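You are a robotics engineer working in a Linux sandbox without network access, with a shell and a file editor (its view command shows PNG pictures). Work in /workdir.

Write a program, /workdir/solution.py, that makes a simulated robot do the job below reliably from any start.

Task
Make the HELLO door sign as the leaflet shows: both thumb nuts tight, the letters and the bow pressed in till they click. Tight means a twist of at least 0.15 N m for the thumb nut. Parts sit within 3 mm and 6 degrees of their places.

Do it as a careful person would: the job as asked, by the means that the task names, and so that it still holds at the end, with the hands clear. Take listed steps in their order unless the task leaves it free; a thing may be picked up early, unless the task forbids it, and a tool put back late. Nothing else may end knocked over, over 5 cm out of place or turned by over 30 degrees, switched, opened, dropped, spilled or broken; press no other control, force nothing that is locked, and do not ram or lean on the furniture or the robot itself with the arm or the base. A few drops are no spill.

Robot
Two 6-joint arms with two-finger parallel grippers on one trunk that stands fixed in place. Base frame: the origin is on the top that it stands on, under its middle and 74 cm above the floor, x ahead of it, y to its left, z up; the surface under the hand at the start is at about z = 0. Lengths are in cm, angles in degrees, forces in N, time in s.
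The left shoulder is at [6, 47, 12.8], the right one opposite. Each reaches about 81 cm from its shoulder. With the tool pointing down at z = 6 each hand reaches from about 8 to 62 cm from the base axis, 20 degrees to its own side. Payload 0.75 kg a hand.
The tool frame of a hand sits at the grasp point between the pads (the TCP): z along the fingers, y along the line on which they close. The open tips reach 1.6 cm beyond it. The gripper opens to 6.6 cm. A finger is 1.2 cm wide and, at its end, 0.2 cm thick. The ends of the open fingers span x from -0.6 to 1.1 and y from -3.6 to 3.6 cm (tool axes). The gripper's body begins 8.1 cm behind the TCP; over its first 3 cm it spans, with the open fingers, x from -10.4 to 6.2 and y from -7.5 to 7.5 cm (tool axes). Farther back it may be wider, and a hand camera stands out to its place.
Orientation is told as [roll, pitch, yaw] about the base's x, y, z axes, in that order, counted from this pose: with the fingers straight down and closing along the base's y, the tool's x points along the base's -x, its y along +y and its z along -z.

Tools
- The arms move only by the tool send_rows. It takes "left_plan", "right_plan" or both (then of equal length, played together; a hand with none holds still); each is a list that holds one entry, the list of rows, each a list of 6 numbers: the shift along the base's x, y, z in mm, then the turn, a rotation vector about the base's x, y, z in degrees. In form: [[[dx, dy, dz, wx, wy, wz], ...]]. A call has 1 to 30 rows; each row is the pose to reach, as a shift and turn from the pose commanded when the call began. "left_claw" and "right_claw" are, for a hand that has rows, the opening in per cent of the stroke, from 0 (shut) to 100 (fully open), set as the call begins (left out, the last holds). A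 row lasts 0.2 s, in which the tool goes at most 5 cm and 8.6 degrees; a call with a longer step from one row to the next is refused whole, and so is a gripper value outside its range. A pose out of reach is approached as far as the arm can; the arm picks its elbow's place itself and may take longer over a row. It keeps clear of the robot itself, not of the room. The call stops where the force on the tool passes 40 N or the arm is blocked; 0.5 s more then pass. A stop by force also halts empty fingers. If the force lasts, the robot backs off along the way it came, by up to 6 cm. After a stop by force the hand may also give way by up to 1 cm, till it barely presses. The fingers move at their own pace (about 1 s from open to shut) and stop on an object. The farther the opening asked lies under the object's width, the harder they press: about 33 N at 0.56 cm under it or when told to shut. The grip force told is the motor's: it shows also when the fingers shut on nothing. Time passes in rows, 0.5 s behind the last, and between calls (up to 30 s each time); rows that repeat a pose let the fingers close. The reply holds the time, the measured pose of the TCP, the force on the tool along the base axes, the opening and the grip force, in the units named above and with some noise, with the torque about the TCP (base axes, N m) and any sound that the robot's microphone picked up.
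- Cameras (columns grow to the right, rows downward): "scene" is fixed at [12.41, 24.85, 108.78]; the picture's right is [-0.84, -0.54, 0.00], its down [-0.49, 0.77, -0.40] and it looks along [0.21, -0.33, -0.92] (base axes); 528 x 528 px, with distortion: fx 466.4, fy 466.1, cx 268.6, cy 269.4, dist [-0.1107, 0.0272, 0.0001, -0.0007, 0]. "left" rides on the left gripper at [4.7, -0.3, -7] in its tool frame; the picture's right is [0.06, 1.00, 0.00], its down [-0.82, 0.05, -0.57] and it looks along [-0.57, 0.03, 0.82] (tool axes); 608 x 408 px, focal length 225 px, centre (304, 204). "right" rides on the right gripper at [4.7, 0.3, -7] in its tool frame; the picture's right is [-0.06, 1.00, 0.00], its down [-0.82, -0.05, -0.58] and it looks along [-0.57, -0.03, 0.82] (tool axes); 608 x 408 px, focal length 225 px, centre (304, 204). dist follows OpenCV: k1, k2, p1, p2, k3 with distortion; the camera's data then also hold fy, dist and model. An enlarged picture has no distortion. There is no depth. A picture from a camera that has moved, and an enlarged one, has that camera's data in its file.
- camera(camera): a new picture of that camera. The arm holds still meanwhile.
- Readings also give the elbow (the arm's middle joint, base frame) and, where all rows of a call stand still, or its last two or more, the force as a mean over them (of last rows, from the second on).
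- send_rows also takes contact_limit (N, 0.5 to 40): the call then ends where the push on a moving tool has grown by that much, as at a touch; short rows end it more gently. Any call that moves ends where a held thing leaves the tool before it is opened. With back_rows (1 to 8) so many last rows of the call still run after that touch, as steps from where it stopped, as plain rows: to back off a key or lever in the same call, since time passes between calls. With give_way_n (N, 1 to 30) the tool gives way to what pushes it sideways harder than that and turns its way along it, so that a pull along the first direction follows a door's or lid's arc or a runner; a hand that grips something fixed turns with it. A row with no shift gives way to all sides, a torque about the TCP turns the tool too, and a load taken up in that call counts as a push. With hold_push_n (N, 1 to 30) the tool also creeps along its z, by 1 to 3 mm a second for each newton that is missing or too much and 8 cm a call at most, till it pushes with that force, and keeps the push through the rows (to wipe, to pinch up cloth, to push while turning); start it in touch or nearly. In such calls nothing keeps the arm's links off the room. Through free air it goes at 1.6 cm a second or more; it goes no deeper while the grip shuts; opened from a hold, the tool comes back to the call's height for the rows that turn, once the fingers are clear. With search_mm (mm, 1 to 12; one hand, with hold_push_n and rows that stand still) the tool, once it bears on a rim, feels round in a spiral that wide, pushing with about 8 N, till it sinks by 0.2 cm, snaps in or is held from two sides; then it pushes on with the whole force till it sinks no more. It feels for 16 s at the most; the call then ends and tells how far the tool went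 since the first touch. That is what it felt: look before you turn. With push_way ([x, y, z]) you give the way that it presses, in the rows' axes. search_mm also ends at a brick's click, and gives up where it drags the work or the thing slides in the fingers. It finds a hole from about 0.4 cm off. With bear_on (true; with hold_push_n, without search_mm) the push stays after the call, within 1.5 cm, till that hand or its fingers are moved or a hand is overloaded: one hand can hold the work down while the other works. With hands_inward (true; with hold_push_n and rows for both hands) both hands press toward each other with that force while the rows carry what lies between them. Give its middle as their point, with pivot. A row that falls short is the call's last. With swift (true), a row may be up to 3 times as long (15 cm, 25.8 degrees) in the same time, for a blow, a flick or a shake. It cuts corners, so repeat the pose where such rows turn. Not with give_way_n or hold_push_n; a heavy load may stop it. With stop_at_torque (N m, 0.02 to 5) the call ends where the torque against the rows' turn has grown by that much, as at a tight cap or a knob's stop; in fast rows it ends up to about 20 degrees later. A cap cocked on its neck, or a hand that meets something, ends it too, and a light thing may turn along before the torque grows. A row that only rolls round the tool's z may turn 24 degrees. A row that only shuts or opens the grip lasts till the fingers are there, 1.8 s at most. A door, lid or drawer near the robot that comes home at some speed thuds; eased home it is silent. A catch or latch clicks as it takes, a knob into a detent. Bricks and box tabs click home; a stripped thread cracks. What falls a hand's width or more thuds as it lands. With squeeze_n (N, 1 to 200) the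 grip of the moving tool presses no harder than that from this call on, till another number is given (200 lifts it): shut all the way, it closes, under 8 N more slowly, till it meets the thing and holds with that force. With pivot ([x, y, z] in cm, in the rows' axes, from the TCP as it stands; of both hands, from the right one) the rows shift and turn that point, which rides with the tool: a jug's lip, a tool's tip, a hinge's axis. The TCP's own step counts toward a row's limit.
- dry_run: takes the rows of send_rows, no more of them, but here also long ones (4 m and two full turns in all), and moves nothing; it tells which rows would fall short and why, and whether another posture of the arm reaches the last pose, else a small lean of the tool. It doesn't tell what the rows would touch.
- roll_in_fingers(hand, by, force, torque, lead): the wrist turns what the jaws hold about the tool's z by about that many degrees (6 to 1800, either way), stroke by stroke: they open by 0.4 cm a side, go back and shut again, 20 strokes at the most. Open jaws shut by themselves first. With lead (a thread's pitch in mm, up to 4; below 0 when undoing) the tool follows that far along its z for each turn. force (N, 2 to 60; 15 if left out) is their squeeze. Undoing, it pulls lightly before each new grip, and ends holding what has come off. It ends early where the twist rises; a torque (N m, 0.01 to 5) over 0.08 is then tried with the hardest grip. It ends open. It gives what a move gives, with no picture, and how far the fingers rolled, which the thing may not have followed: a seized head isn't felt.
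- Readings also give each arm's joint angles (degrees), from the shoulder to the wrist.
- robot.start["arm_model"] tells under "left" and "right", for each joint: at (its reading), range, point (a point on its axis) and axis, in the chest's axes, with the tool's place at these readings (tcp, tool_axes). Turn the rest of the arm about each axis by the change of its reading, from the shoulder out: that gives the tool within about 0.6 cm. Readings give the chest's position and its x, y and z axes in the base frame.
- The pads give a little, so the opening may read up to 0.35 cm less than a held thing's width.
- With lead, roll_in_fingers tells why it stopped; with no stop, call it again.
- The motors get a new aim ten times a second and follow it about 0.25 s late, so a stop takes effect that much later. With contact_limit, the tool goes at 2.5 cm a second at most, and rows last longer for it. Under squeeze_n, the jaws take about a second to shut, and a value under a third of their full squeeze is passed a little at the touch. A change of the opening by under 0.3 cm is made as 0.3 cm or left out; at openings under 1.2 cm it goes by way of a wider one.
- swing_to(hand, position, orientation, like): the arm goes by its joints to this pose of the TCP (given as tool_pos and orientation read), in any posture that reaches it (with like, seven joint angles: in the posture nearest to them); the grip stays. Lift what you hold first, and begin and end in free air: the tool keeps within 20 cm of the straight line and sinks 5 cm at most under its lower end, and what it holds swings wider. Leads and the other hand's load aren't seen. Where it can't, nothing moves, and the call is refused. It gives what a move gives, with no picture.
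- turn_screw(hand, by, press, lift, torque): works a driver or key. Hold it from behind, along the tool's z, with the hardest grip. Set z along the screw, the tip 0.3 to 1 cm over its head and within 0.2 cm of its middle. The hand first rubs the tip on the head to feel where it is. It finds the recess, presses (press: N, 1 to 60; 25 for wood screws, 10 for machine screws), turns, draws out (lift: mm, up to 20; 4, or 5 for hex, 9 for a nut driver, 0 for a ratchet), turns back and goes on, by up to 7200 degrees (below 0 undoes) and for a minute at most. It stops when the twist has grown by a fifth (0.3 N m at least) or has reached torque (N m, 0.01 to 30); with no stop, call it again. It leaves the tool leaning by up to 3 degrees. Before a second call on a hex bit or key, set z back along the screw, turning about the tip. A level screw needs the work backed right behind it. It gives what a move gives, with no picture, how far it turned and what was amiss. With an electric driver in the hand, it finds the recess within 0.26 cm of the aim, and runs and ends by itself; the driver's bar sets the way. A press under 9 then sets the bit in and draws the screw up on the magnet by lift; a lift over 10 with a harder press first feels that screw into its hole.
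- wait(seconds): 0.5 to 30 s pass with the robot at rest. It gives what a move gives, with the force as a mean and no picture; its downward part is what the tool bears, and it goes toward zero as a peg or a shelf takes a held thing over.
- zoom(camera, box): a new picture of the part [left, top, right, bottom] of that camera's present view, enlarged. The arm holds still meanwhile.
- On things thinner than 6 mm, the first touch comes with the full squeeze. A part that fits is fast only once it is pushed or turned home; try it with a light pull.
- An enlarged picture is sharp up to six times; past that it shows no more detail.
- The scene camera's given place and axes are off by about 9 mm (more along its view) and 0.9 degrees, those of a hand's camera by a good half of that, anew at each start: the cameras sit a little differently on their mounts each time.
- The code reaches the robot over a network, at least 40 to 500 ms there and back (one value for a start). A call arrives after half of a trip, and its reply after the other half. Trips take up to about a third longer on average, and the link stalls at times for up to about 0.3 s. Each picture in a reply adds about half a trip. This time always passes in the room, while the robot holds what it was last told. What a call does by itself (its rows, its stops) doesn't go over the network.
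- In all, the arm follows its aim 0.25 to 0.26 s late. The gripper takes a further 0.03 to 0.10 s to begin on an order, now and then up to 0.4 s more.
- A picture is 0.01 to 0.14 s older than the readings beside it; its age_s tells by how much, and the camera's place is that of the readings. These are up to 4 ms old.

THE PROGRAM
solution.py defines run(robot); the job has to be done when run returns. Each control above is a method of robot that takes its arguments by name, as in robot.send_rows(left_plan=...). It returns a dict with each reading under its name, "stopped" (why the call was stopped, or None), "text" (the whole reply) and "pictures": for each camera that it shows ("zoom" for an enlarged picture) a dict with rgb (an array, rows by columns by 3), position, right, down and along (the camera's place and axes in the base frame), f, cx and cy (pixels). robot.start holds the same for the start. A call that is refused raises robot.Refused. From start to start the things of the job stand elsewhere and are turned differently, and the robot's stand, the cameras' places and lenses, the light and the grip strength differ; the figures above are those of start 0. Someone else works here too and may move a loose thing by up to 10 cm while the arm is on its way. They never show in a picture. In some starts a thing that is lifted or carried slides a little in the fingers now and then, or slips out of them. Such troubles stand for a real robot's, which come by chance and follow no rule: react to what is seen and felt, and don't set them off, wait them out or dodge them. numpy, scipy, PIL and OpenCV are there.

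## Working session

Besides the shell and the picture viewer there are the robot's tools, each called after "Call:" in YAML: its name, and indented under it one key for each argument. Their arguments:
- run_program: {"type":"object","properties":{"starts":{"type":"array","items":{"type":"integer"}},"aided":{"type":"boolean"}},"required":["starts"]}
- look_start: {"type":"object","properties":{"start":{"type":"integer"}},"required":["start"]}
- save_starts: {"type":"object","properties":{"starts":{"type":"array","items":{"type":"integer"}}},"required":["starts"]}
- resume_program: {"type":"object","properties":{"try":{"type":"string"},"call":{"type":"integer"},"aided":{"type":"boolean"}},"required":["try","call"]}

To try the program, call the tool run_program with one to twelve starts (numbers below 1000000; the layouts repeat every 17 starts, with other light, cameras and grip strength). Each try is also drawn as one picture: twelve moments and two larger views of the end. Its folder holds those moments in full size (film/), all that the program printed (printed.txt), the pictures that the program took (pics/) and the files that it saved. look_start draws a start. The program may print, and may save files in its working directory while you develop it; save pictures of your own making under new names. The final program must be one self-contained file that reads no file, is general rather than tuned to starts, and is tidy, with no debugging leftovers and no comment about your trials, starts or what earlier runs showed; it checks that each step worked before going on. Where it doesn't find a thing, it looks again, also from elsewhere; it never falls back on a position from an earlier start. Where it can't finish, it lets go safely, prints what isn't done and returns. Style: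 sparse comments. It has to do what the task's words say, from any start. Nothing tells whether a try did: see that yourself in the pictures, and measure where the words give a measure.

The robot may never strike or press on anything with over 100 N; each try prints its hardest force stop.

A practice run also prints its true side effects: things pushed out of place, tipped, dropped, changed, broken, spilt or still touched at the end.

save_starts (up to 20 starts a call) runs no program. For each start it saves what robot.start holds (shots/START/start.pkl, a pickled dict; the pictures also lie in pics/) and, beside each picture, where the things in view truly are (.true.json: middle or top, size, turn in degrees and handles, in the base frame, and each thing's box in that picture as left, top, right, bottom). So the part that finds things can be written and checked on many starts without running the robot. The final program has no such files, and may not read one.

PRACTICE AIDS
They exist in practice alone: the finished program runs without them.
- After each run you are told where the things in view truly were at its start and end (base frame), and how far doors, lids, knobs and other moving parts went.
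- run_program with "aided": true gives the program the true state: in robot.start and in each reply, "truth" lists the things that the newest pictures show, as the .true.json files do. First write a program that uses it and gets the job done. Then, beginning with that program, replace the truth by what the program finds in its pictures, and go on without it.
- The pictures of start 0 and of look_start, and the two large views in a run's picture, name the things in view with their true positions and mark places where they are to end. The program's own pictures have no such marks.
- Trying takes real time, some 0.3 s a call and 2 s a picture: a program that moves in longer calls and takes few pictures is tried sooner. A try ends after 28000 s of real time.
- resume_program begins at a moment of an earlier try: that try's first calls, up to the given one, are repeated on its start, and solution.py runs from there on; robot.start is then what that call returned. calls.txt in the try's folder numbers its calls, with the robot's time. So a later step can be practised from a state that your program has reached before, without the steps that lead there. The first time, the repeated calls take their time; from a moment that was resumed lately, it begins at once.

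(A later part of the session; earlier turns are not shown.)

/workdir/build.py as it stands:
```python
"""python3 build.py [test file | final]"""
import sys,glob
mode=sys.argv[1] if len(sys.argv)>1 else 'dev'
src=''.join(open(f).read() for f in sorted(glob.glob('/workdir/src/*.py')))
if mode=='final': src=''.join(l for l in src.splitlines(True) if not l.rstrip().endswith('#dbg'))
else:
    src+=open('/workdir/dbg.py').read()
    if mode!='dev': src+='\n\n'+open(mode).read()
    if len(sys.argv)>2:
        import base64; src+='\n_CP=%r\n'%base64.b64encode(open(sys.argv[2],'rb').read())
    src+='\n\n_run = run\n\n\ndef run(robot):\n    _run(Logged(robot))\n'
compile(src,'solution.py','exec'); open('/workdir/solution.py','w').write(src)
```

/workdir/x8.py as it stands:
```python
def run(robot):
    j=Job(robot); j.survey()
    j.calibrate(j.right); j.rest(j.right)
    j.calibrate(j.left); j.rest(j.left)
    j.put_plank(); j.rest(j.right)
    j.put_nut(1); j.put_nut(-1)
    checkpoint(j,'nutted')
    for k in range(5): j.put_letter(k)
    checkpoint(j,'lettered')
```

Call:
run_program:
  starts: [0]

```text
start 0: the program crashed; ended at 691 s after 318 calls; force stops 0; side effects: ds h is still touched; picture: runs/017_start0/film.png
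truly, at the start (base frame, cm): sign plank middle [50.5, 20.5, 1.5], turned -90.0 degrees; leaf spray middle [37.3, 24.5, 1.7], turned -52.0 degrees; thumb nut middle [40.2, -47.6, 2.0], turned 76.0 degrees; thumb nut middle [20.9, -35.0, 2.0], turned 80.0 degrees; h-shaped letter middle [55.4, -34.4, 1.8], turned 94.0 degrees; e-shaped letter middle [46.3, -49.0, 1.8], turned -136.0 degrees; l-shaped letter middle [59.0, -41.6, 0.9], turned -36.0 degrees; l-shaped letter middle [28.0, -45.6, 1.8], turned 47.0 degrees; o-shaped letter middle [50.2, -42.2, 1.8], turned 53.0 degrees; yellow bow middle [18.3, 12.4, 1.7], turned -173.0 degrees; door round middle [38.4, -9.0, 2.5], turned -90.0 degrees; sign board middle [38.0, -9.0, 1.4], turned -90.0 degrees
truly, at the end (base frame, cm): sign plank middle [34.0, -10.7, 2.7], turned -86.0 degrees; leaf spray middle [35.4, 22.9, 1.7], turned -50.0 degrees; thumb nut middle [34.8, -23.9, 4.4], turned 163.0 degrees; thumb nut middle [33.1, 2.3, 4.4], turned -84.0 degrees; h-shaped letter middle [36.0, 3.1, 7.2], turned -93.0 degrees; e-shaped letter middle [45.8, -50.4, 1.8], turned -135.0 degrees; l-shaped letter middle [59.0, -41.6, 0.9], turned -36.0 degrees; l-shaped letter middle [27.5, -47.4, 1.8], turned 48.0 degrees; o-shaped letter middle [49.6, -43.5, 1.8], turned 54.0 degrees; yellow bow middle [17.8, 12.3, 1.7], turned -174.0 degrees; door round middle [36.8, -10.6, 2.5], turned -86.0 degrees; sign board middle [36.7, -10.6, 1.4], turned -89.0 degrees; door sign leaflet middle [67.9, -8.0, 13.3], turned -92.0 degrees
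Traceback (most recent call last):
  File "solution.py", line 1568, in run
    _run(Logged(robot))
    ~~~~^^^^^^^^^^^^^^^
  File "solution.py", line 1560, in run
    for k in range(5): j.put_letter(k)
                       ~~~~~~~~~~~~^^^
  File "solution.py", line 1435, in put_letter
    goal, held = self.enter(name, held, seat)
                 ~~~~~~~~~~^^^^^^^^^^^^^^^^^^
  File "solution.py", line 1376, in enter
    log("PECK", name, attempt, miss / ([1] * 3 + [DEG] * 3), "depth", round(depth, 2), G6(goal, arm.tool @ held), arm.force)  #dbg
                               ~~~~~^~~~~~~~~~~~~~~~~~~~~~~
TypeError: unsupported operand type(s) for /: 'NoneType' and 'list'
```

```bash
cd /workdir && d=runs/017_start0; tail -n +26 $d/log.txt | grep -v -e gripped -e known -e "stopped right" | sed 's/array//g; s/  */ /g' | cut -c1-150
```

```text
[63 120s] round 0.96 188 [-0. 0.02 0.01 -0.03 0.04 0.01] [0.03 0.02 0.01 0.08 0.09 0.18]
[63 120s] in hand plank 0.9 486 [ 0. -0. 0.02 -0.04 0.16 0.02] [0.26 0.06 0.05]
[65 124s] PECK plank 1 [ 0.06 -0.01 0. -0.18 -0.29 -0.06] depth 0.12 [-0.08 0.02 1.98 0.24 0.31 0.07] [ 0.4 -0.1 -1.1]
[68 128s] round 0.95 188 [ 0.01 0.01 -0. -0.03 0.03 0.02] [0.03 0.02 0.01 0.08 0.1 0.18]
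[68 128s] in hand plank 0.89 485 [ 0. -0. 0. -0.12 -0.18 -0. ] [0.27 0.06 0.05]
[70 131s] PECK plank 2 [-0.03 0. -0. -0.15 -0.09 0.06] depth 0.37 [ 0.1 -0.16 1.73 -0.17 -0.28 -0.05] [-2.9 -4.6 -3.1]
[71 134s] down [-0.04 0.01 -0.08 -0.18 -0.07 0.07]
[78 148s] inspect nut [ 41.23 -47.47 1.83] [('nut', 0.92, ([ 40.51, -47.61, 2.49]), 3)]
[80 150s] pre-grasp nut 0.0 0.96 [-0.03 -0. -0.23 1.78 -3.2 1.76] 0.6 2.26
[82 154s] at grasp [ 0.01 -0.05 0.14 -0.03 0.18 -0.17]
[88 167s] round 0.98 269 [-0. -0.2 0.05 0. 0.12 0.17] [0.01 0.01 0.02 0.09 0.09 0.06]
[89 167s] in hand nut 0.93 180 [ 0.03 -0.05 -0.17 -0.22 -1.31 -0.14] [0.32 0.23 0.31]
[89 167s] mouth 0.75 31 [0.02 0.05 0. 0. 0. 0. ] [0.01 0.01 0.02 0.11 0.11 0.11]
[94 176s] PECK nut 0 [ 0.04 -0.04 0. -0.32 -0.09 -0.06] depth 0.21 [-0.01 0.07 0.69 0.51 0.2 0.06] [-1.8 -1.9 2.3]
[94 176s] checkpoint nut1
[102 195s] stroke 0 [ 0.07 -0.05 2.44] 2.38
[108 213s] stroke 1 [-0.06 -0.12 2.42] 2.46
[114 232s] stroke 2 [0.04 0.01 2.44] 2.48
[120 251s] stroke 3 [ 0.11 -0.01 2.45] 2.5
[126 271s] stroke 4 [ 0.05 -0.03 2.43] 2.53
[132 291s] stroke 5 [ 0. -0.04 2.44] 2.53
[138 310s] stroke 6 [ 0.07 -0.02 2.42] 2.55
[139 314s] <send_rows> stopped in row 8 (right hand): the torque grew by the amount asked; the commanded pose is now the measured one
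[139 314s] twist -0.23 -106 2.46
[140 315s] twist 0.32 -101 2.44
[146 329s] inspect nut [ 21.82 -35.11 1.79] [('nut', 0.94, ([ 21.24, -34.84, 2.08]), 1)]
[148 335s] pre-grasp nut 2.6 0.87 [ 0.07 -0.05 0.06 1.86 -1.47 5.57] 1.1 2.14
[153 344s] at grasp [ 0.09 0.05 0.1 -0.4 0.2 0.1 ]
[157 350s] round 0.6 79 [-0.22 -0.24 0.08 0.06 0.08 0.11] [0.15 0.11 0.08 0.16 0.16 0.69]
[158 350s] in hand nut 0.88 182 [-0.02 0.05 -0.18 0.52 -0.5 0.32] [0.3 0.36 0.46]
[158 350s] mouth 0.0 0 [0. 0. 0. 0. 0. 0.] [ 9. 9. 9. 515.66 515.66 515.66]
[163 361s] PECK nut 0 [-0. -0.02 -0. 0.09 0.03 -0.24] depth 0.06 [ 0.02 0.04 0.84 -0.26 -0.08 0.21] [ 2.8 5.8 -0.1]
[165 363s] round 1.0 179 [-0.07 0.43 -0.03 0.18 -0.07 -0.51] [0.03 0.03 0.03 0.09 0.15 0.16]
[166 363s] in hand nut 0.85 245 [ 0. -0.03 0.02 -0.4 -0.44 -0.43] [0.21 0.25 0.31]
[166 363s] mouth 0.79 23 [-0.03 -0.12 -0. 0. 0. -0. ] [0.01 0.01 0.02 0.11 0.11 0.11]
[177 381s] PECK nut 1 [ 0.03 -0.02 -0. 0.16 -0.05 -0.35] depth 0.44 [ 0. 0.02 0.46 -0.55 0.11 0.33] [3.2 6.9 2.4]
[177 381s] checkpoint nut-1
[183 397s] stroke 0 [-0.2 -0.17 2.69] 2.53
[189 415s] stroke 1 [-0.16 -0.19 2.59] 2.52
[195 435s] stroke 2 [-0.23 -0.25 2.58] 2.53
[201 454s] stroke 3 [-0.16 -0.21 2.51] 2.48
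[207 474s] stroke 4 [-0.11 -0.15 2.71] 2.5
[213 494s] stroke 5 [-0.03 -0.08 3.08] 2.43
[219 512s] stroke 6 [-0.15 -0.27 2.77] 2.5
[225 534s] stroke 7 [-0.04 -0.2 2.66] 2.5
[226 536s] <send_rows> stopped in row 7 (right hand): the held thing left the tool; the commanded pose is now the measured one
[226 536s] twist -0.02 -115 0.0
[233 555s] stroke 8 [ 0.46 -0.48 3.29] 0.0
[235 559s] checkpoint nutted
[237 564s] inspect H [ 56.36 -34.28 1.43] [('H', 0.94, ([ 55.04, -35.72, 1.63]), 4)]
[240 572s] pre-grasp H 1.1 0.92 [-0.1 0.05 0.07 0.65 4.81 0.36] 1.0 1.69
[243 577s] at grasp [ 0.02 -0.03 -0.09 0.32 -0.06 -0.04]
[247 583s] round 0.0 0 [0. 0. 0. 0. 0. 0.] [ 9. 9. 9. 515.66 515.66 515.66]
[248 583s] in hand H 0.92 196 [-0.18 0.04 -0.04 0.23 1.04 0.15] [0.67 0.46 0.46]
[248 583s] mouth 0.0 0 [0. 0. 0. 0. 0. 0.] [ 9. 9. 9. 515.66 515.66 515.66]
[262 609s] PECK H 0 [-0.08 -0. 0. -0.68 0.39 -0.19] depth 0.13 [-0. -0.01 0.31 0.89 -0.54 0.29] [-2.7 -5.2 -2. ]
[265 613s] round 0.11 223 [ 0.04 -0.05 -0.01 -0.01 0. 0.72] [0.12 0.09 0.05 0.17 0.17 0.66]
[266 613s] in hand H 0.85 325 [-0.04 -0. -0.02 0. 1. 0.03] [0.33 0.25 0.23]
[266 613s] mouth 0.14 537 [-0.12 -0.09 0.06 -0.01 0.02 0.25] [0.01 0.02 0.04 0.23 0.23 0.33]
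[280 636s] PECK H 1 [ 0.1 0.11 -0. -0.09 0.1 -0.01] depth 0.04 [-0.11 -0.15 0.4 0.03 -0.28 -0.1 ] [ -7.6 -12.7 -2.4]
[282 638s] round 0.14 226 [-0.09 0.07 0.04 -0. 0.03 1.68] [0.13 0.05 0.07 0.16 0.17 0.49]
[283 638s] in hand H 0.28 515 [-0.49 -0.63 -0.04 -6.58 -3.37 3.86] [0.48 0.31 0.3 ]
[283 638s] mouth 0.13 463 [ 0.22 0.12 -0.1 -0. -0. 0.02] [0.01 0.01 0.05 0.22 0.22 0.29]
[287 646s] PECK H 2 [ 0.03 -0.01 -0. 0.2 0.62 -0.02] depth 0.03 [-0. 0. 0.41 -0.08 -0.67 0.03] [-0.6 -1.3 0.6]
[290 649s] round 0.08 240 [ 0.28 -0.16 -0.04 -0. -0.02 0.7 ] [0.17 0.12 0.07 0.17 0.17 0.84]
[291 649s] in hand H 0.36 353 [ 0.99 0.44 0.63 5.55 3.09 -2.41] [0.63 0.56 0.42]
[291 649s] mouth 0.07 480 [-0. -0.13 -0.04 -0.01 0. -0.17] [0.15 0.01 0.07 0.23 0.23 0.42]
[299 664s] PECK H 3 [ 0.03 -0.03 0. -0.13 -0.28 -0.06] depth -0.31 [ 0.02 0.29 0.75 0.59 -0.09 -0.24] [ -8.8 -14.4 -3.4]
[301 665s] round 0.12 229 [-0.01 -0.06 0.03 -0.01 0.02 1.15] [0.13 0.06 0.07 0.17 0.17 0.52]
[302 665s] in hand H 0.4 523 [ 0.13 0.01 0.09 -0.03 -1.42 -0.67] [0.38 0.19 0.23]
[302 665s] mouth 0.1 383 [ 0.06 0.11 -0.05 -0. -0. 0.16] [0.02 0.02 0.06 0.23 0.23 0.27]
[311 681s] PECK H 4 [-0.03 -0.03 0. -0.47 0.44 0.11] depth -0.35 [-0.07 0.38 0.79 1.13 -0.18 -0.32] [1.5 1.1 5.3]
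[314 685s] round 0.1 220 [ 0.18 -0.19 0.02 0. 0. 0.67] [0.16 0.1 0.05 0.17 0.17 0.7 ]
[315 685s] in hand H 0.52 254 [-0.95 0.01 -0.08 -2.15 14.92 1.38] [0.59 0.41 0.26]
[315 685s] mouth 0.12 557 [0.14 0.1 0.02 0. 0.01 0.75] [0.01 0.01 0.04 0.23 0.23 0.33]
```

```bash
cd /workdir && wc -l src/*.py dbg.py build.py x8.py && cat src/a_geom.py && cat src/d_arm.py
```

```text
   78 src/a_geom.py
  283 src/b_vision.py
  156 src/c_shapes.py
  317 src/d_arm.py
  161 src/e_find.py
   48 src/e_grasp.py
  402 src/f_job.py
  105 dbg.py
   12 build.py
    9 x8.py
 1571 total
"""Builds the HELLO door sign: plank, thumb nuts, letters, leaf spray, bow.

Lengths are in cm, angles in radians unless named otherwise. Poses are 4 x 4 matrices.
"""
import copy

import cv2
import numpy as np
from scipy.spatial.transform import Rotation

DEG = np.pi / 180
X, Y, Z = np.eye(3)


# ---------------------------------------------------------------- poses

def pose(t=(0, 0, 0), R=None):
    T = np.eye(4)
    T[:3, 3] = t
    if R is not None:
        T[:3, :3] = R
    return T


def rot(v):
    return cv2.Rodrigues(np.asarray(v, float))[0]


def rotvec(R):
    return Rotation.from_matrix(R[:3, :3]).as_rotvec()


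def turn(v):
    return pose(R=rot(v))


def inv(T):
    return pose(-T[:3, :3].T @ T[:3, 3], T[:3, :3].T)


def apply(T, P):
    return np.asarray(P, float) @ T[:3, :3].T + T[:3, 3]


def step(v):
    return pose(v[:3], rot(v[3:]))


def gap(A, B):
    """B as seen from A: shift and rotation vector."""
    D = inv(A) @ B
    return np.r_[D[:3, 3], rotvec(D)]


def norm(v):
    return float(np.linalg.norm(v))


def unit(v):
    return np.asarray(v, float) / norm(v)


def align(a, b):
    """The least rotation that takes direction a to b."""
    axis = np.cross(a, b)
    return rot(axis / max(norm(axis), 1e-9) * np.arctan2(norm(axis), np.dot(a, b)))


def heading(T):
    return np.arctan2(T[1, 0] - T[0, 1], T[0, 0] + T[1, 1])


def flat(x, y, z, yaw):
    return pose((x, y, z), rot(Z * yaw))


def lean(T):
    return np.arccos(np.clip(abs(T[2, 2]), 0, 1))


# ---------------------------------------------------------------- the arms

JOINTS = [0, 1, 3, 4, 5, 6]
STIFFNESS = np.array([90.0, 90, 140, 35, 55, 10])  # N m per rad
STRAY = np.array([0.04, 0.12, 0.12, 0.04, 0.1, 0.05]) * DEG
SHOULDER = np.eye(6)[1]
DOWN = np.diag([-1.0, 1, -1])
STROKE, TIP, WRIST = 6.6, 1.6, 20.0


def tool_down(at, yaw):
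    return pose(at, rot(Z * yaw) @ DOWN)


def raised(T, by):
    return pose(Z * by) @ T


class Arm:
    """One arm with its camera. Poses given and taken are true ones; joint angles are as read."""

    def __init__(self, robot, side):
        self.robot, self.side = robot, side
        model, chest = robot.start["arm_model"][side], np.array(robot.start["chest position"])
        self.zero = np.array(model["at"])[JOINTS] * DEG
        self.limits = np.array(model["range"])[JOINTS] * DEG
        self.points = np.array(model["point"])[JOINTS] + chest
        self.axes = np.array([unit(model["axis"][j]) for j in JOINTS])
        self.home = pose(np.array(model["tcp"]) + chest, Rotation.from_matrix(np.array(model["tool_axes"]).T).as_matrix())
        self.shoulder = self.points[1]
        self.offsets, self.shift = np.zeros(6), np.zeros(3)
        self.sightings = []
        self.note(robot.start)
        # the joints' friction bands, the weights (N) of hand and elbow that make them sag, and what sag is left
        self.habits = np.r_[np.array([0.11, 1.1, 0.4, 0.07, 0.17, 0.14]) * DEG, 3, 2.6, np.zeros(6)]
        self.doubt = np.diag(np.r_[[0.15] * 3, [0.35 * DEG] * 3, 0.2 * self.habits[:6], 1, 2, STRAY] ** 2)
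        self.aim = self.q - self.sag(self.q)
        self.camera = Picture(robot.start["pictures"][side])
        self.nominal_mount = inv(self.chain(self.q)[0]) @ self.camera.given
        self.mount = self.nominal_mount
        self.heard = ""

    def chain(self, q):
        R, t, axes, points = np.eye(3), np.zeros(3), np.empty((6, 3)), np.empty((6, 3))
        for j in range(6):
            axes[j], points[j] = R @ self.axes[j], R @ self.points[j] + t
            R = R @ rot(self.axes[j] * (q[j] - self.zero[j]))
            t = points[j] - R @ self.points[j]
        T = pose(t, R) @ self.home
        return T, np.r_[np.cross(axes, T[:3, 3] - points).T, axes.T]

    def invert(self, T, q):
        for _ in range(25):
            now, J = self.chain(q)
            miss = np.r_[T[:3, 3] - now[:3, 3], cv2.Rodrigues(T[:3, :3] @ now[:3, :3].T)[0].ravel()]
            if np.abs(miss).max() < 1e-4:
                return q
            change = np.linalg.solve(J.T @ J + 1e-5 * np.eye(6), J.T @ miss)
            q = q + change / max(1, np.abs(change).max() / 0.5)
        return None

    def place(self, q):
        return pose(self.shift) @ self.chain(q + self.offsets)[0]

    @property
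    def tool(self):
        return self.place(self.q)

    def solve(self, T, near=None):
        """Joint angles for a pose, or None where it is out of comfortable reach."""
        T = pose(-self.shift) @ T
        out = apply(T, -Z * WRIST) - self.shoulder
        if norm(out) > 59.0:
            return None
        seed = near
        if near is None:
            seed = np.array([np.arctan2(out[1], out[0]), 0.2, 1.3, 0, 1.5, 0])
            seed[5] = rotvec(inv(self.chain(seed)[0]) @ T)[2] * np.sign(self.axes[5] @ self.home[:3, 2])
        q = self.invert(T, seed)
        if q is None:
            return None
        q = q - self.offsets
        if near is None:
            q[5] = (q[5] + np.pi) % (2 * np.pi) - np.pi
        margin = (4 if near is None else 1) * DEG
        return q if np.all((q > self.limits[:, 0] + margin) & (q < self.limits[:, 1] - margin)) else None

    def note(self, reply):
        get = lambda name: reply[f"{self.side}_{name}"]
        read_pose = pose(get("tool_pos"), Rotation.from_euler("xyz", get("orientation"), degrees=True).as_matrix() @ DOWN)
        angles = np.array(get("joint angles"))[JOINTS] * DEG
        q = self.invert(read_pose, angles)
        self.q = angles if q is None else q
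        self.opening = get("opening")
        self.force = np.array(reply.get(f"{self.side}_mean force", get("ft_force")))
        self.torque = np.array(get("wrist_torque"))

    def give(self, q):
        """How far the joints give to a newton of weight at the hand and at the elbow."""
        T, J = self.chain(q)
        lever = J[2] + np.cross(J[3:].T, -T[:3, 2] * 14)[:, 2]
        return -np.c_[lever, np.eye(6)[1] * (lever[1] - lever[2])] / (100 * STIFFNESS[:, None])

    def sag(self, q):
        return self.give(q) @ self.habits[6:8] + self.habits[8:]

    def call(self, name, **args):
        reply = getattr(self.robot, name)(**args)
        self.note(reply)
        self.heard += reply["text"].lower()
        return reply

    def play(self, aims, opening=None, **extra):
        """Sends joint aims as rows. Tells whether all of them ran."""
        poses = [self.chain(self.aim)[0]]
        for aim in aims:
            A, B = poses[-1], self.chain(aim)[0]
            move, spin = B[:3, 3] - A[:3, 3], rotvec(B[:3, :3] @ A[:3, :3].T)
            n = int(max(norm(move) / 4.8, norm(spin) / ((25 if extra.get("swift") else 8.3) * DEG))) + 1
            poses += [pose(A[:3, 3] + move * k / n, rot(spin * k / n) @ A[:3, :3]) for k in range(1, n + 1)]
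        if opening is not None:
            extra[self.side + "_claw"] = float(np.clip(opening / STROKE * 100, 0, 100))
        while len(poses) > 1:
            A = poses[0]
            rows = [np.r_[(B[:3, 3] - A[:3, 3]) * 10, rotvec(B[:3, :3] @ A[:3, :3].T) / DEG] for B in poses[1:31]]
            far = [k for k, row in enumerate(rows) if norm(row[3:]) > 165]
            rows = rows[:far[0]] if far else rows
            reply = self.call("send_rows", **{self.side + "_plan": [np.round(rows, 3).tolist()]}, **extra)
            poses = poses[len(rows):]
            if reply["stopped"] or any("out of reach" in key for key in reply):
                log("stopped", self.side, reply["stopped"], [key for key in reply if "out of reach" in key])  #dbg
                self.lose_aim("now the measured" in reply["text"])
                return False
        self.aim = np.array(aims[-1])
        return True

    def follow(self, path, opening=None, free=True, **extra):
        """Goes along joint angles. Each aim leads its joint by the friction's lag, and lets go of it at the end."""
        begin, aims, way = self.q, [], np.zeros(6)
        kept = np.exp(-norm(path[-1] - begin) / 0.3)
        self.habits[8:] *= kept
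        self.doubt[14:] *= kept
        self.doubt[:, 14:] *= kept
        self.doubt[14:, 14:] += np.diag(STRAY ** 2 * (1.03 - kept ** 2))
        for before, q in zip([begin] + path, path):
            way = np.where(np.abs(q - before) > 0.02 * DEG, np.sign(q - before), way)
            aims.append(q - self.sag(q) + way * self.habits[:6])
        done = self.play(aims + aims[-1:] * 2 + [path[-1] - self.sag(path[-1])], opening, **extra)
        if done and free:
            trace("follow", self.side, begin, path[-1], self.q, way, self.habits.copy(), gap(self.place(path[-1]), self.tool))  #dbg
            self.learn(way, self.q - path[-1])
        return done

    def learn(self, way, beyond):
        """Shares the joints' misses out among the aim, as we reckon it, the friction and the sag."""
        T, J = self.chain(self.aim)
        M = np.linalg.inv(J)
        M[:, 3:] = M[:, 3:] @ T[:3, :3]
        moved = way != 0
        H = np.c_[M, -np.diag(way), self.give(self.q), np.eye(6)][moved]
        noise = M @ np.diag(np.r_[[0.06] * 3, [0.1 * DEG] * 3] ** 2) @ M.T + np.eye(6) * (0.1 * DEG) ** 2
        gain = self.doubt @ H.T @ np.linalg.inv(H @ self.doubt @ H.T + noise[moved][:, moved])
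        change = gain @ beyond[moved]
        self.doubt -= gain @ H @ self.doubt
        self.aim = self.aim + M @ change[:6]
        self.habits += change[6:]
        self.habits[:6] = np.maximum(self.habits[:6], 0)
        trace("learn", self.side, change[:6])  #dbg

    def lose_aim(self, reset):
        """A stop leaves the aim near the arm, or resets it to the arm's very place."""
        self.aim = self.q - (0 if reset else self.sag(self.q))
        self.doubt[:6, :6] += np.diag(np.r_[[0.3] * 3, [0.3 * DEG] * 3] ** 2)

    def swing(self, T, opening=None, pace=1.0):
        """Moves straight through free air, turning the way that the joints allow."""
        goal, A = self.solve(T), self.tool
        if goal is None:
            return False
        samples = [self.place(self.q + (goal - self.q) * s) for s in np.linspace(0, 1, 9)]
        moves = np.array([gap(A, B) for A, B in zip(samples, samples[1:])])
        n = int(8 * max(np.linalg.norm(moves[:, :3], axis=1).max() / 4, np.linalg.norm(moves[:, 3:], axis=1).max() / 0.13) / pace) + 2
        path = []
        for s in np.minimum(np.arange(1, n + 1) / (n - 0.7), 1):
            q = self.q + (goal - self.q) * s
            straight = self.solve(pose(A[:3, 3] * (1 - s) + T[:3, 3] * s, self.place(q)[:3, :3]), q)
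            path.append(q if straight is None else straight)
        return self.follow(path, opening)

    def line(self, T, opening=None, pace=1.0, **extra):
        A, q, path = self.tool, self.q, []
        move = gap(A, T)
        n = int(max(norm(move[:3]) / 2.5, norm(move[3:]) / 0.11) / pace) + 1
        for k in range(1, n + 1):
            q = self.solve(A @ step(move * k / n), q)
            if q is None:
                return False
            path.append(q)
        return self.follow(path, opening, **extra)

    def settle(self, T, within=0.08, tries=4):
        for _ in range(tries):
            miss = gap(self.tool, T)
            if max(norm(miss[:2]), abs(miss[2]) / 2, 6 * norm(miss[3:])) < within:
                return True
            self.line(T)
        return norm(gap(self.tool, T)[:3]) < 3 * within

    def sunk(self, q, held, z):
        """The joints once the shoulder alone has brought the held part to this height."""
        for _ in range(2):
            q = q + SHOULDER * (z - (self.place(q) @ held)[2, 3]) / self.chain(q)[1][2, 1]
        return q

    def line_up(self, goal, held, within, half, tries=12):
        """Hovers so that the shoulder alone, which strays least, would lower the held part onto the goal."""
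        for left in range(tries, -1, -1):
            q = self.sunk(self.q, held, goal[2, 3])
            miss = gap(self.place(q) @ held, goal)
            height = (self.tool @ held)[2, 3] - goal[2, 3]
            level = 0.2 < height < 0.85 and norm(miss[3:5]) < 0.7 * DEG
            off = np.abs(miss[:2]).max() + half * abs(miss[5])
            if not left or level and off < within * (1.8 - 0.8 * left / tries):
                return miss
            if level:
                effect = np.array([gap(self.place(q) @ held, self.place(q + 1e-3 * e) @ held) / 1e-3 for e in np.eye(6)]).T
                effect = effect[[0, 1, 5]][:, [0, 4, 5]] * [[1], [1], [half + 0.5]]
                change = np.linalg.solve(effect, miss[[0, 1, 5]] * (1, 1, half + 0.5))
                worth = np.abs(change) * np.linalg.norm(effect, axis=0) > 0.4 * within
                self.follow([self.q + np.eye(6)[:, [0, 4, 5]] @ (change * worth)])
            else:
                q = self.solve(goal @ inv(held), self.q)
                if q is None:
                    return None
                q = self.sunk(q, held, goal[2, 3] + 0.55)
                self.follow([(self.q + q) / 2, q])

    def lower(self, held, z):
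        q = self.sunk(self.q, held, z)
        return self.follow([self.q + (q - self.q) * s for s in (0.4, 0.7, 1)], free=False)

    def press(self, force):
        """Pushes straight down with so many newtons, each joint bearing its share, and lets up again."""
        rest = self.q - self.sag(self.q)
        strain = -self.chain(self.q)[1][2] / 100 * force / STIFFNESS
        full = strain + np.sign(strain) * np.minimum(self.habits[:6], np.abs(strain))
        done = self.play([rest + full * s for s in (0.3, 0.5, 0.7, 0.85, 1, 1, 1)])
        log("pressed", force, self.force, self.tool[:3, 3])  #dbg
        if done:
            self.play([self.q - self.sag(self.q) + full * s for s in (0.6, 0.3, 0)])

    def roll(self, to, pace, opening=None, **extra):
        """Turns the last joint alone, by so much a row."""
        n = int(abs(to - self.aim[5]) / pace) + 1
        aims = [np.r_[self.aim[:5], angle] for angle in np.linspace(self.aim[5], to, n + 1)[1:]]
        return self.play(aims, opening, swift=bool(pace > 8.3 * DEG), **extra)

    def twist(self):
        """The torque (N m) with which the hand turns what it holds clockwise."""
        return float(-self.torque @ self.tool[:3, 2])

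    def grip(self, opening, rows=2, **extra):
        self.play([self.aim] * rows, opening, **extra)

    def picture(self, points=None):
        """A picture, enlarged round these points, whose pose is the camera's true one; the fingers are masked."""
        if points is None:
            pic = Picture(self.robot.camera(camera=self.side)["pictures"][self.side])
        else:
            self.camera.pose = self.tool @ self.mount
            pic = Picture(self.robot.zoom(camera=self.side, box=self.camera.box_round(points))["pictures"]["zoom"])
        q = self.invert(pic.given @ inv(self.nominal_mount), self.q)
        self.q = pic.q = self.q if q is None else q
        pic.opening = self.opening
        return self.locate_camera(pic)

    def locate_camera(self, pic):
        pic.tool = self.place(pic.q)
        pic.pose = pic.tool @ self.mount
        mask = finger_shape(pic.opening, True).draw(np.zeros_like(pic.hidden), pic, pic.tool)
        grow = 2 * int(pic.f / 80) + 3
        pic.hidden = cv2.dilate(mask, np.ones((grow, grow), np.uint8))
        return pic

    def calibrate_mount(self, pics):
        """Finds where the camera sits on the hand from the fingers' outline."""
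        sights = []
        for original in pics:
            pic = copy.copy(original)
            pic.rgb = np.maximum(pic.rgb, 0.36 * np.percentile(pic.rgb, 80))
            pic.smooth, pic.pose = cv2.GaussianBlur(pic.rgb, (0, 0), 0.7), self.nominal_mount
            pic.hidden = np.ones_like(pic.hidden)
            half = int(pic.opening * 16 + 90)
            pic.hidden[:330, pic.size[0] // 2 - half:pic.size[0] // 2 + half] = 0
            sights.append(Sight(pic, finger_shape(pic.opening)))
        sd = [0.6, 0.6, 0.9, 0.008, 0.008, 0.008]
        best = max((fit(sights, slide(sights[:1], pose(self.nominal_mount[:3, 2] * depth), 1.5)[0], sd,
                        (10, 6, 3, 3), np.eye(4)) for depth in (-2.2, -1.1, 0, 1.1, 2.2)), key=lambda f: f.share)
        if best.share > 0.6:
            self.mount = inv(best.T) @ self.nominal_mount
        return best.share

    def calibrate_joints(self, pic, seen, known):
        """Refines the joints' zero errors from a thing seen at one pose and known to be at another."""
        self.sightings.append((pic.q, known @ inv(seen) @ pic.tool))
        noise = np.r_[[0.07] * 3, [0.25 * DEG] * 3]
        spread = np.r_[np.array([1.2, 0.5, 0.5, 3, 3, 3]) * DEG, 2, 2, 0.3]
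        for _ in range(3):
            rows, misses = [np.diag(1 / spread)], [-np.r_[self.offsets, self.shift] / spread]
            for q, T in self.sightings:
                now, J = self.chain(q + self.offsets)
                rows.append(np.c_[J, np.eye(6, 3)] / noise[:, None])
                misses.append(np.r_[T[:3, 3] - now[:3, 3] - self.shift, rotvec(T[:3, :3] @ now[:3, :3].T)] / noise)
            change = np.linalg.lstsq(np.concatenate(rows), np.concatenate(misses), rcond=None)[0]
            self.offsets, self.shift = self.offsets + change[:6], self.shift + change[6:]
```

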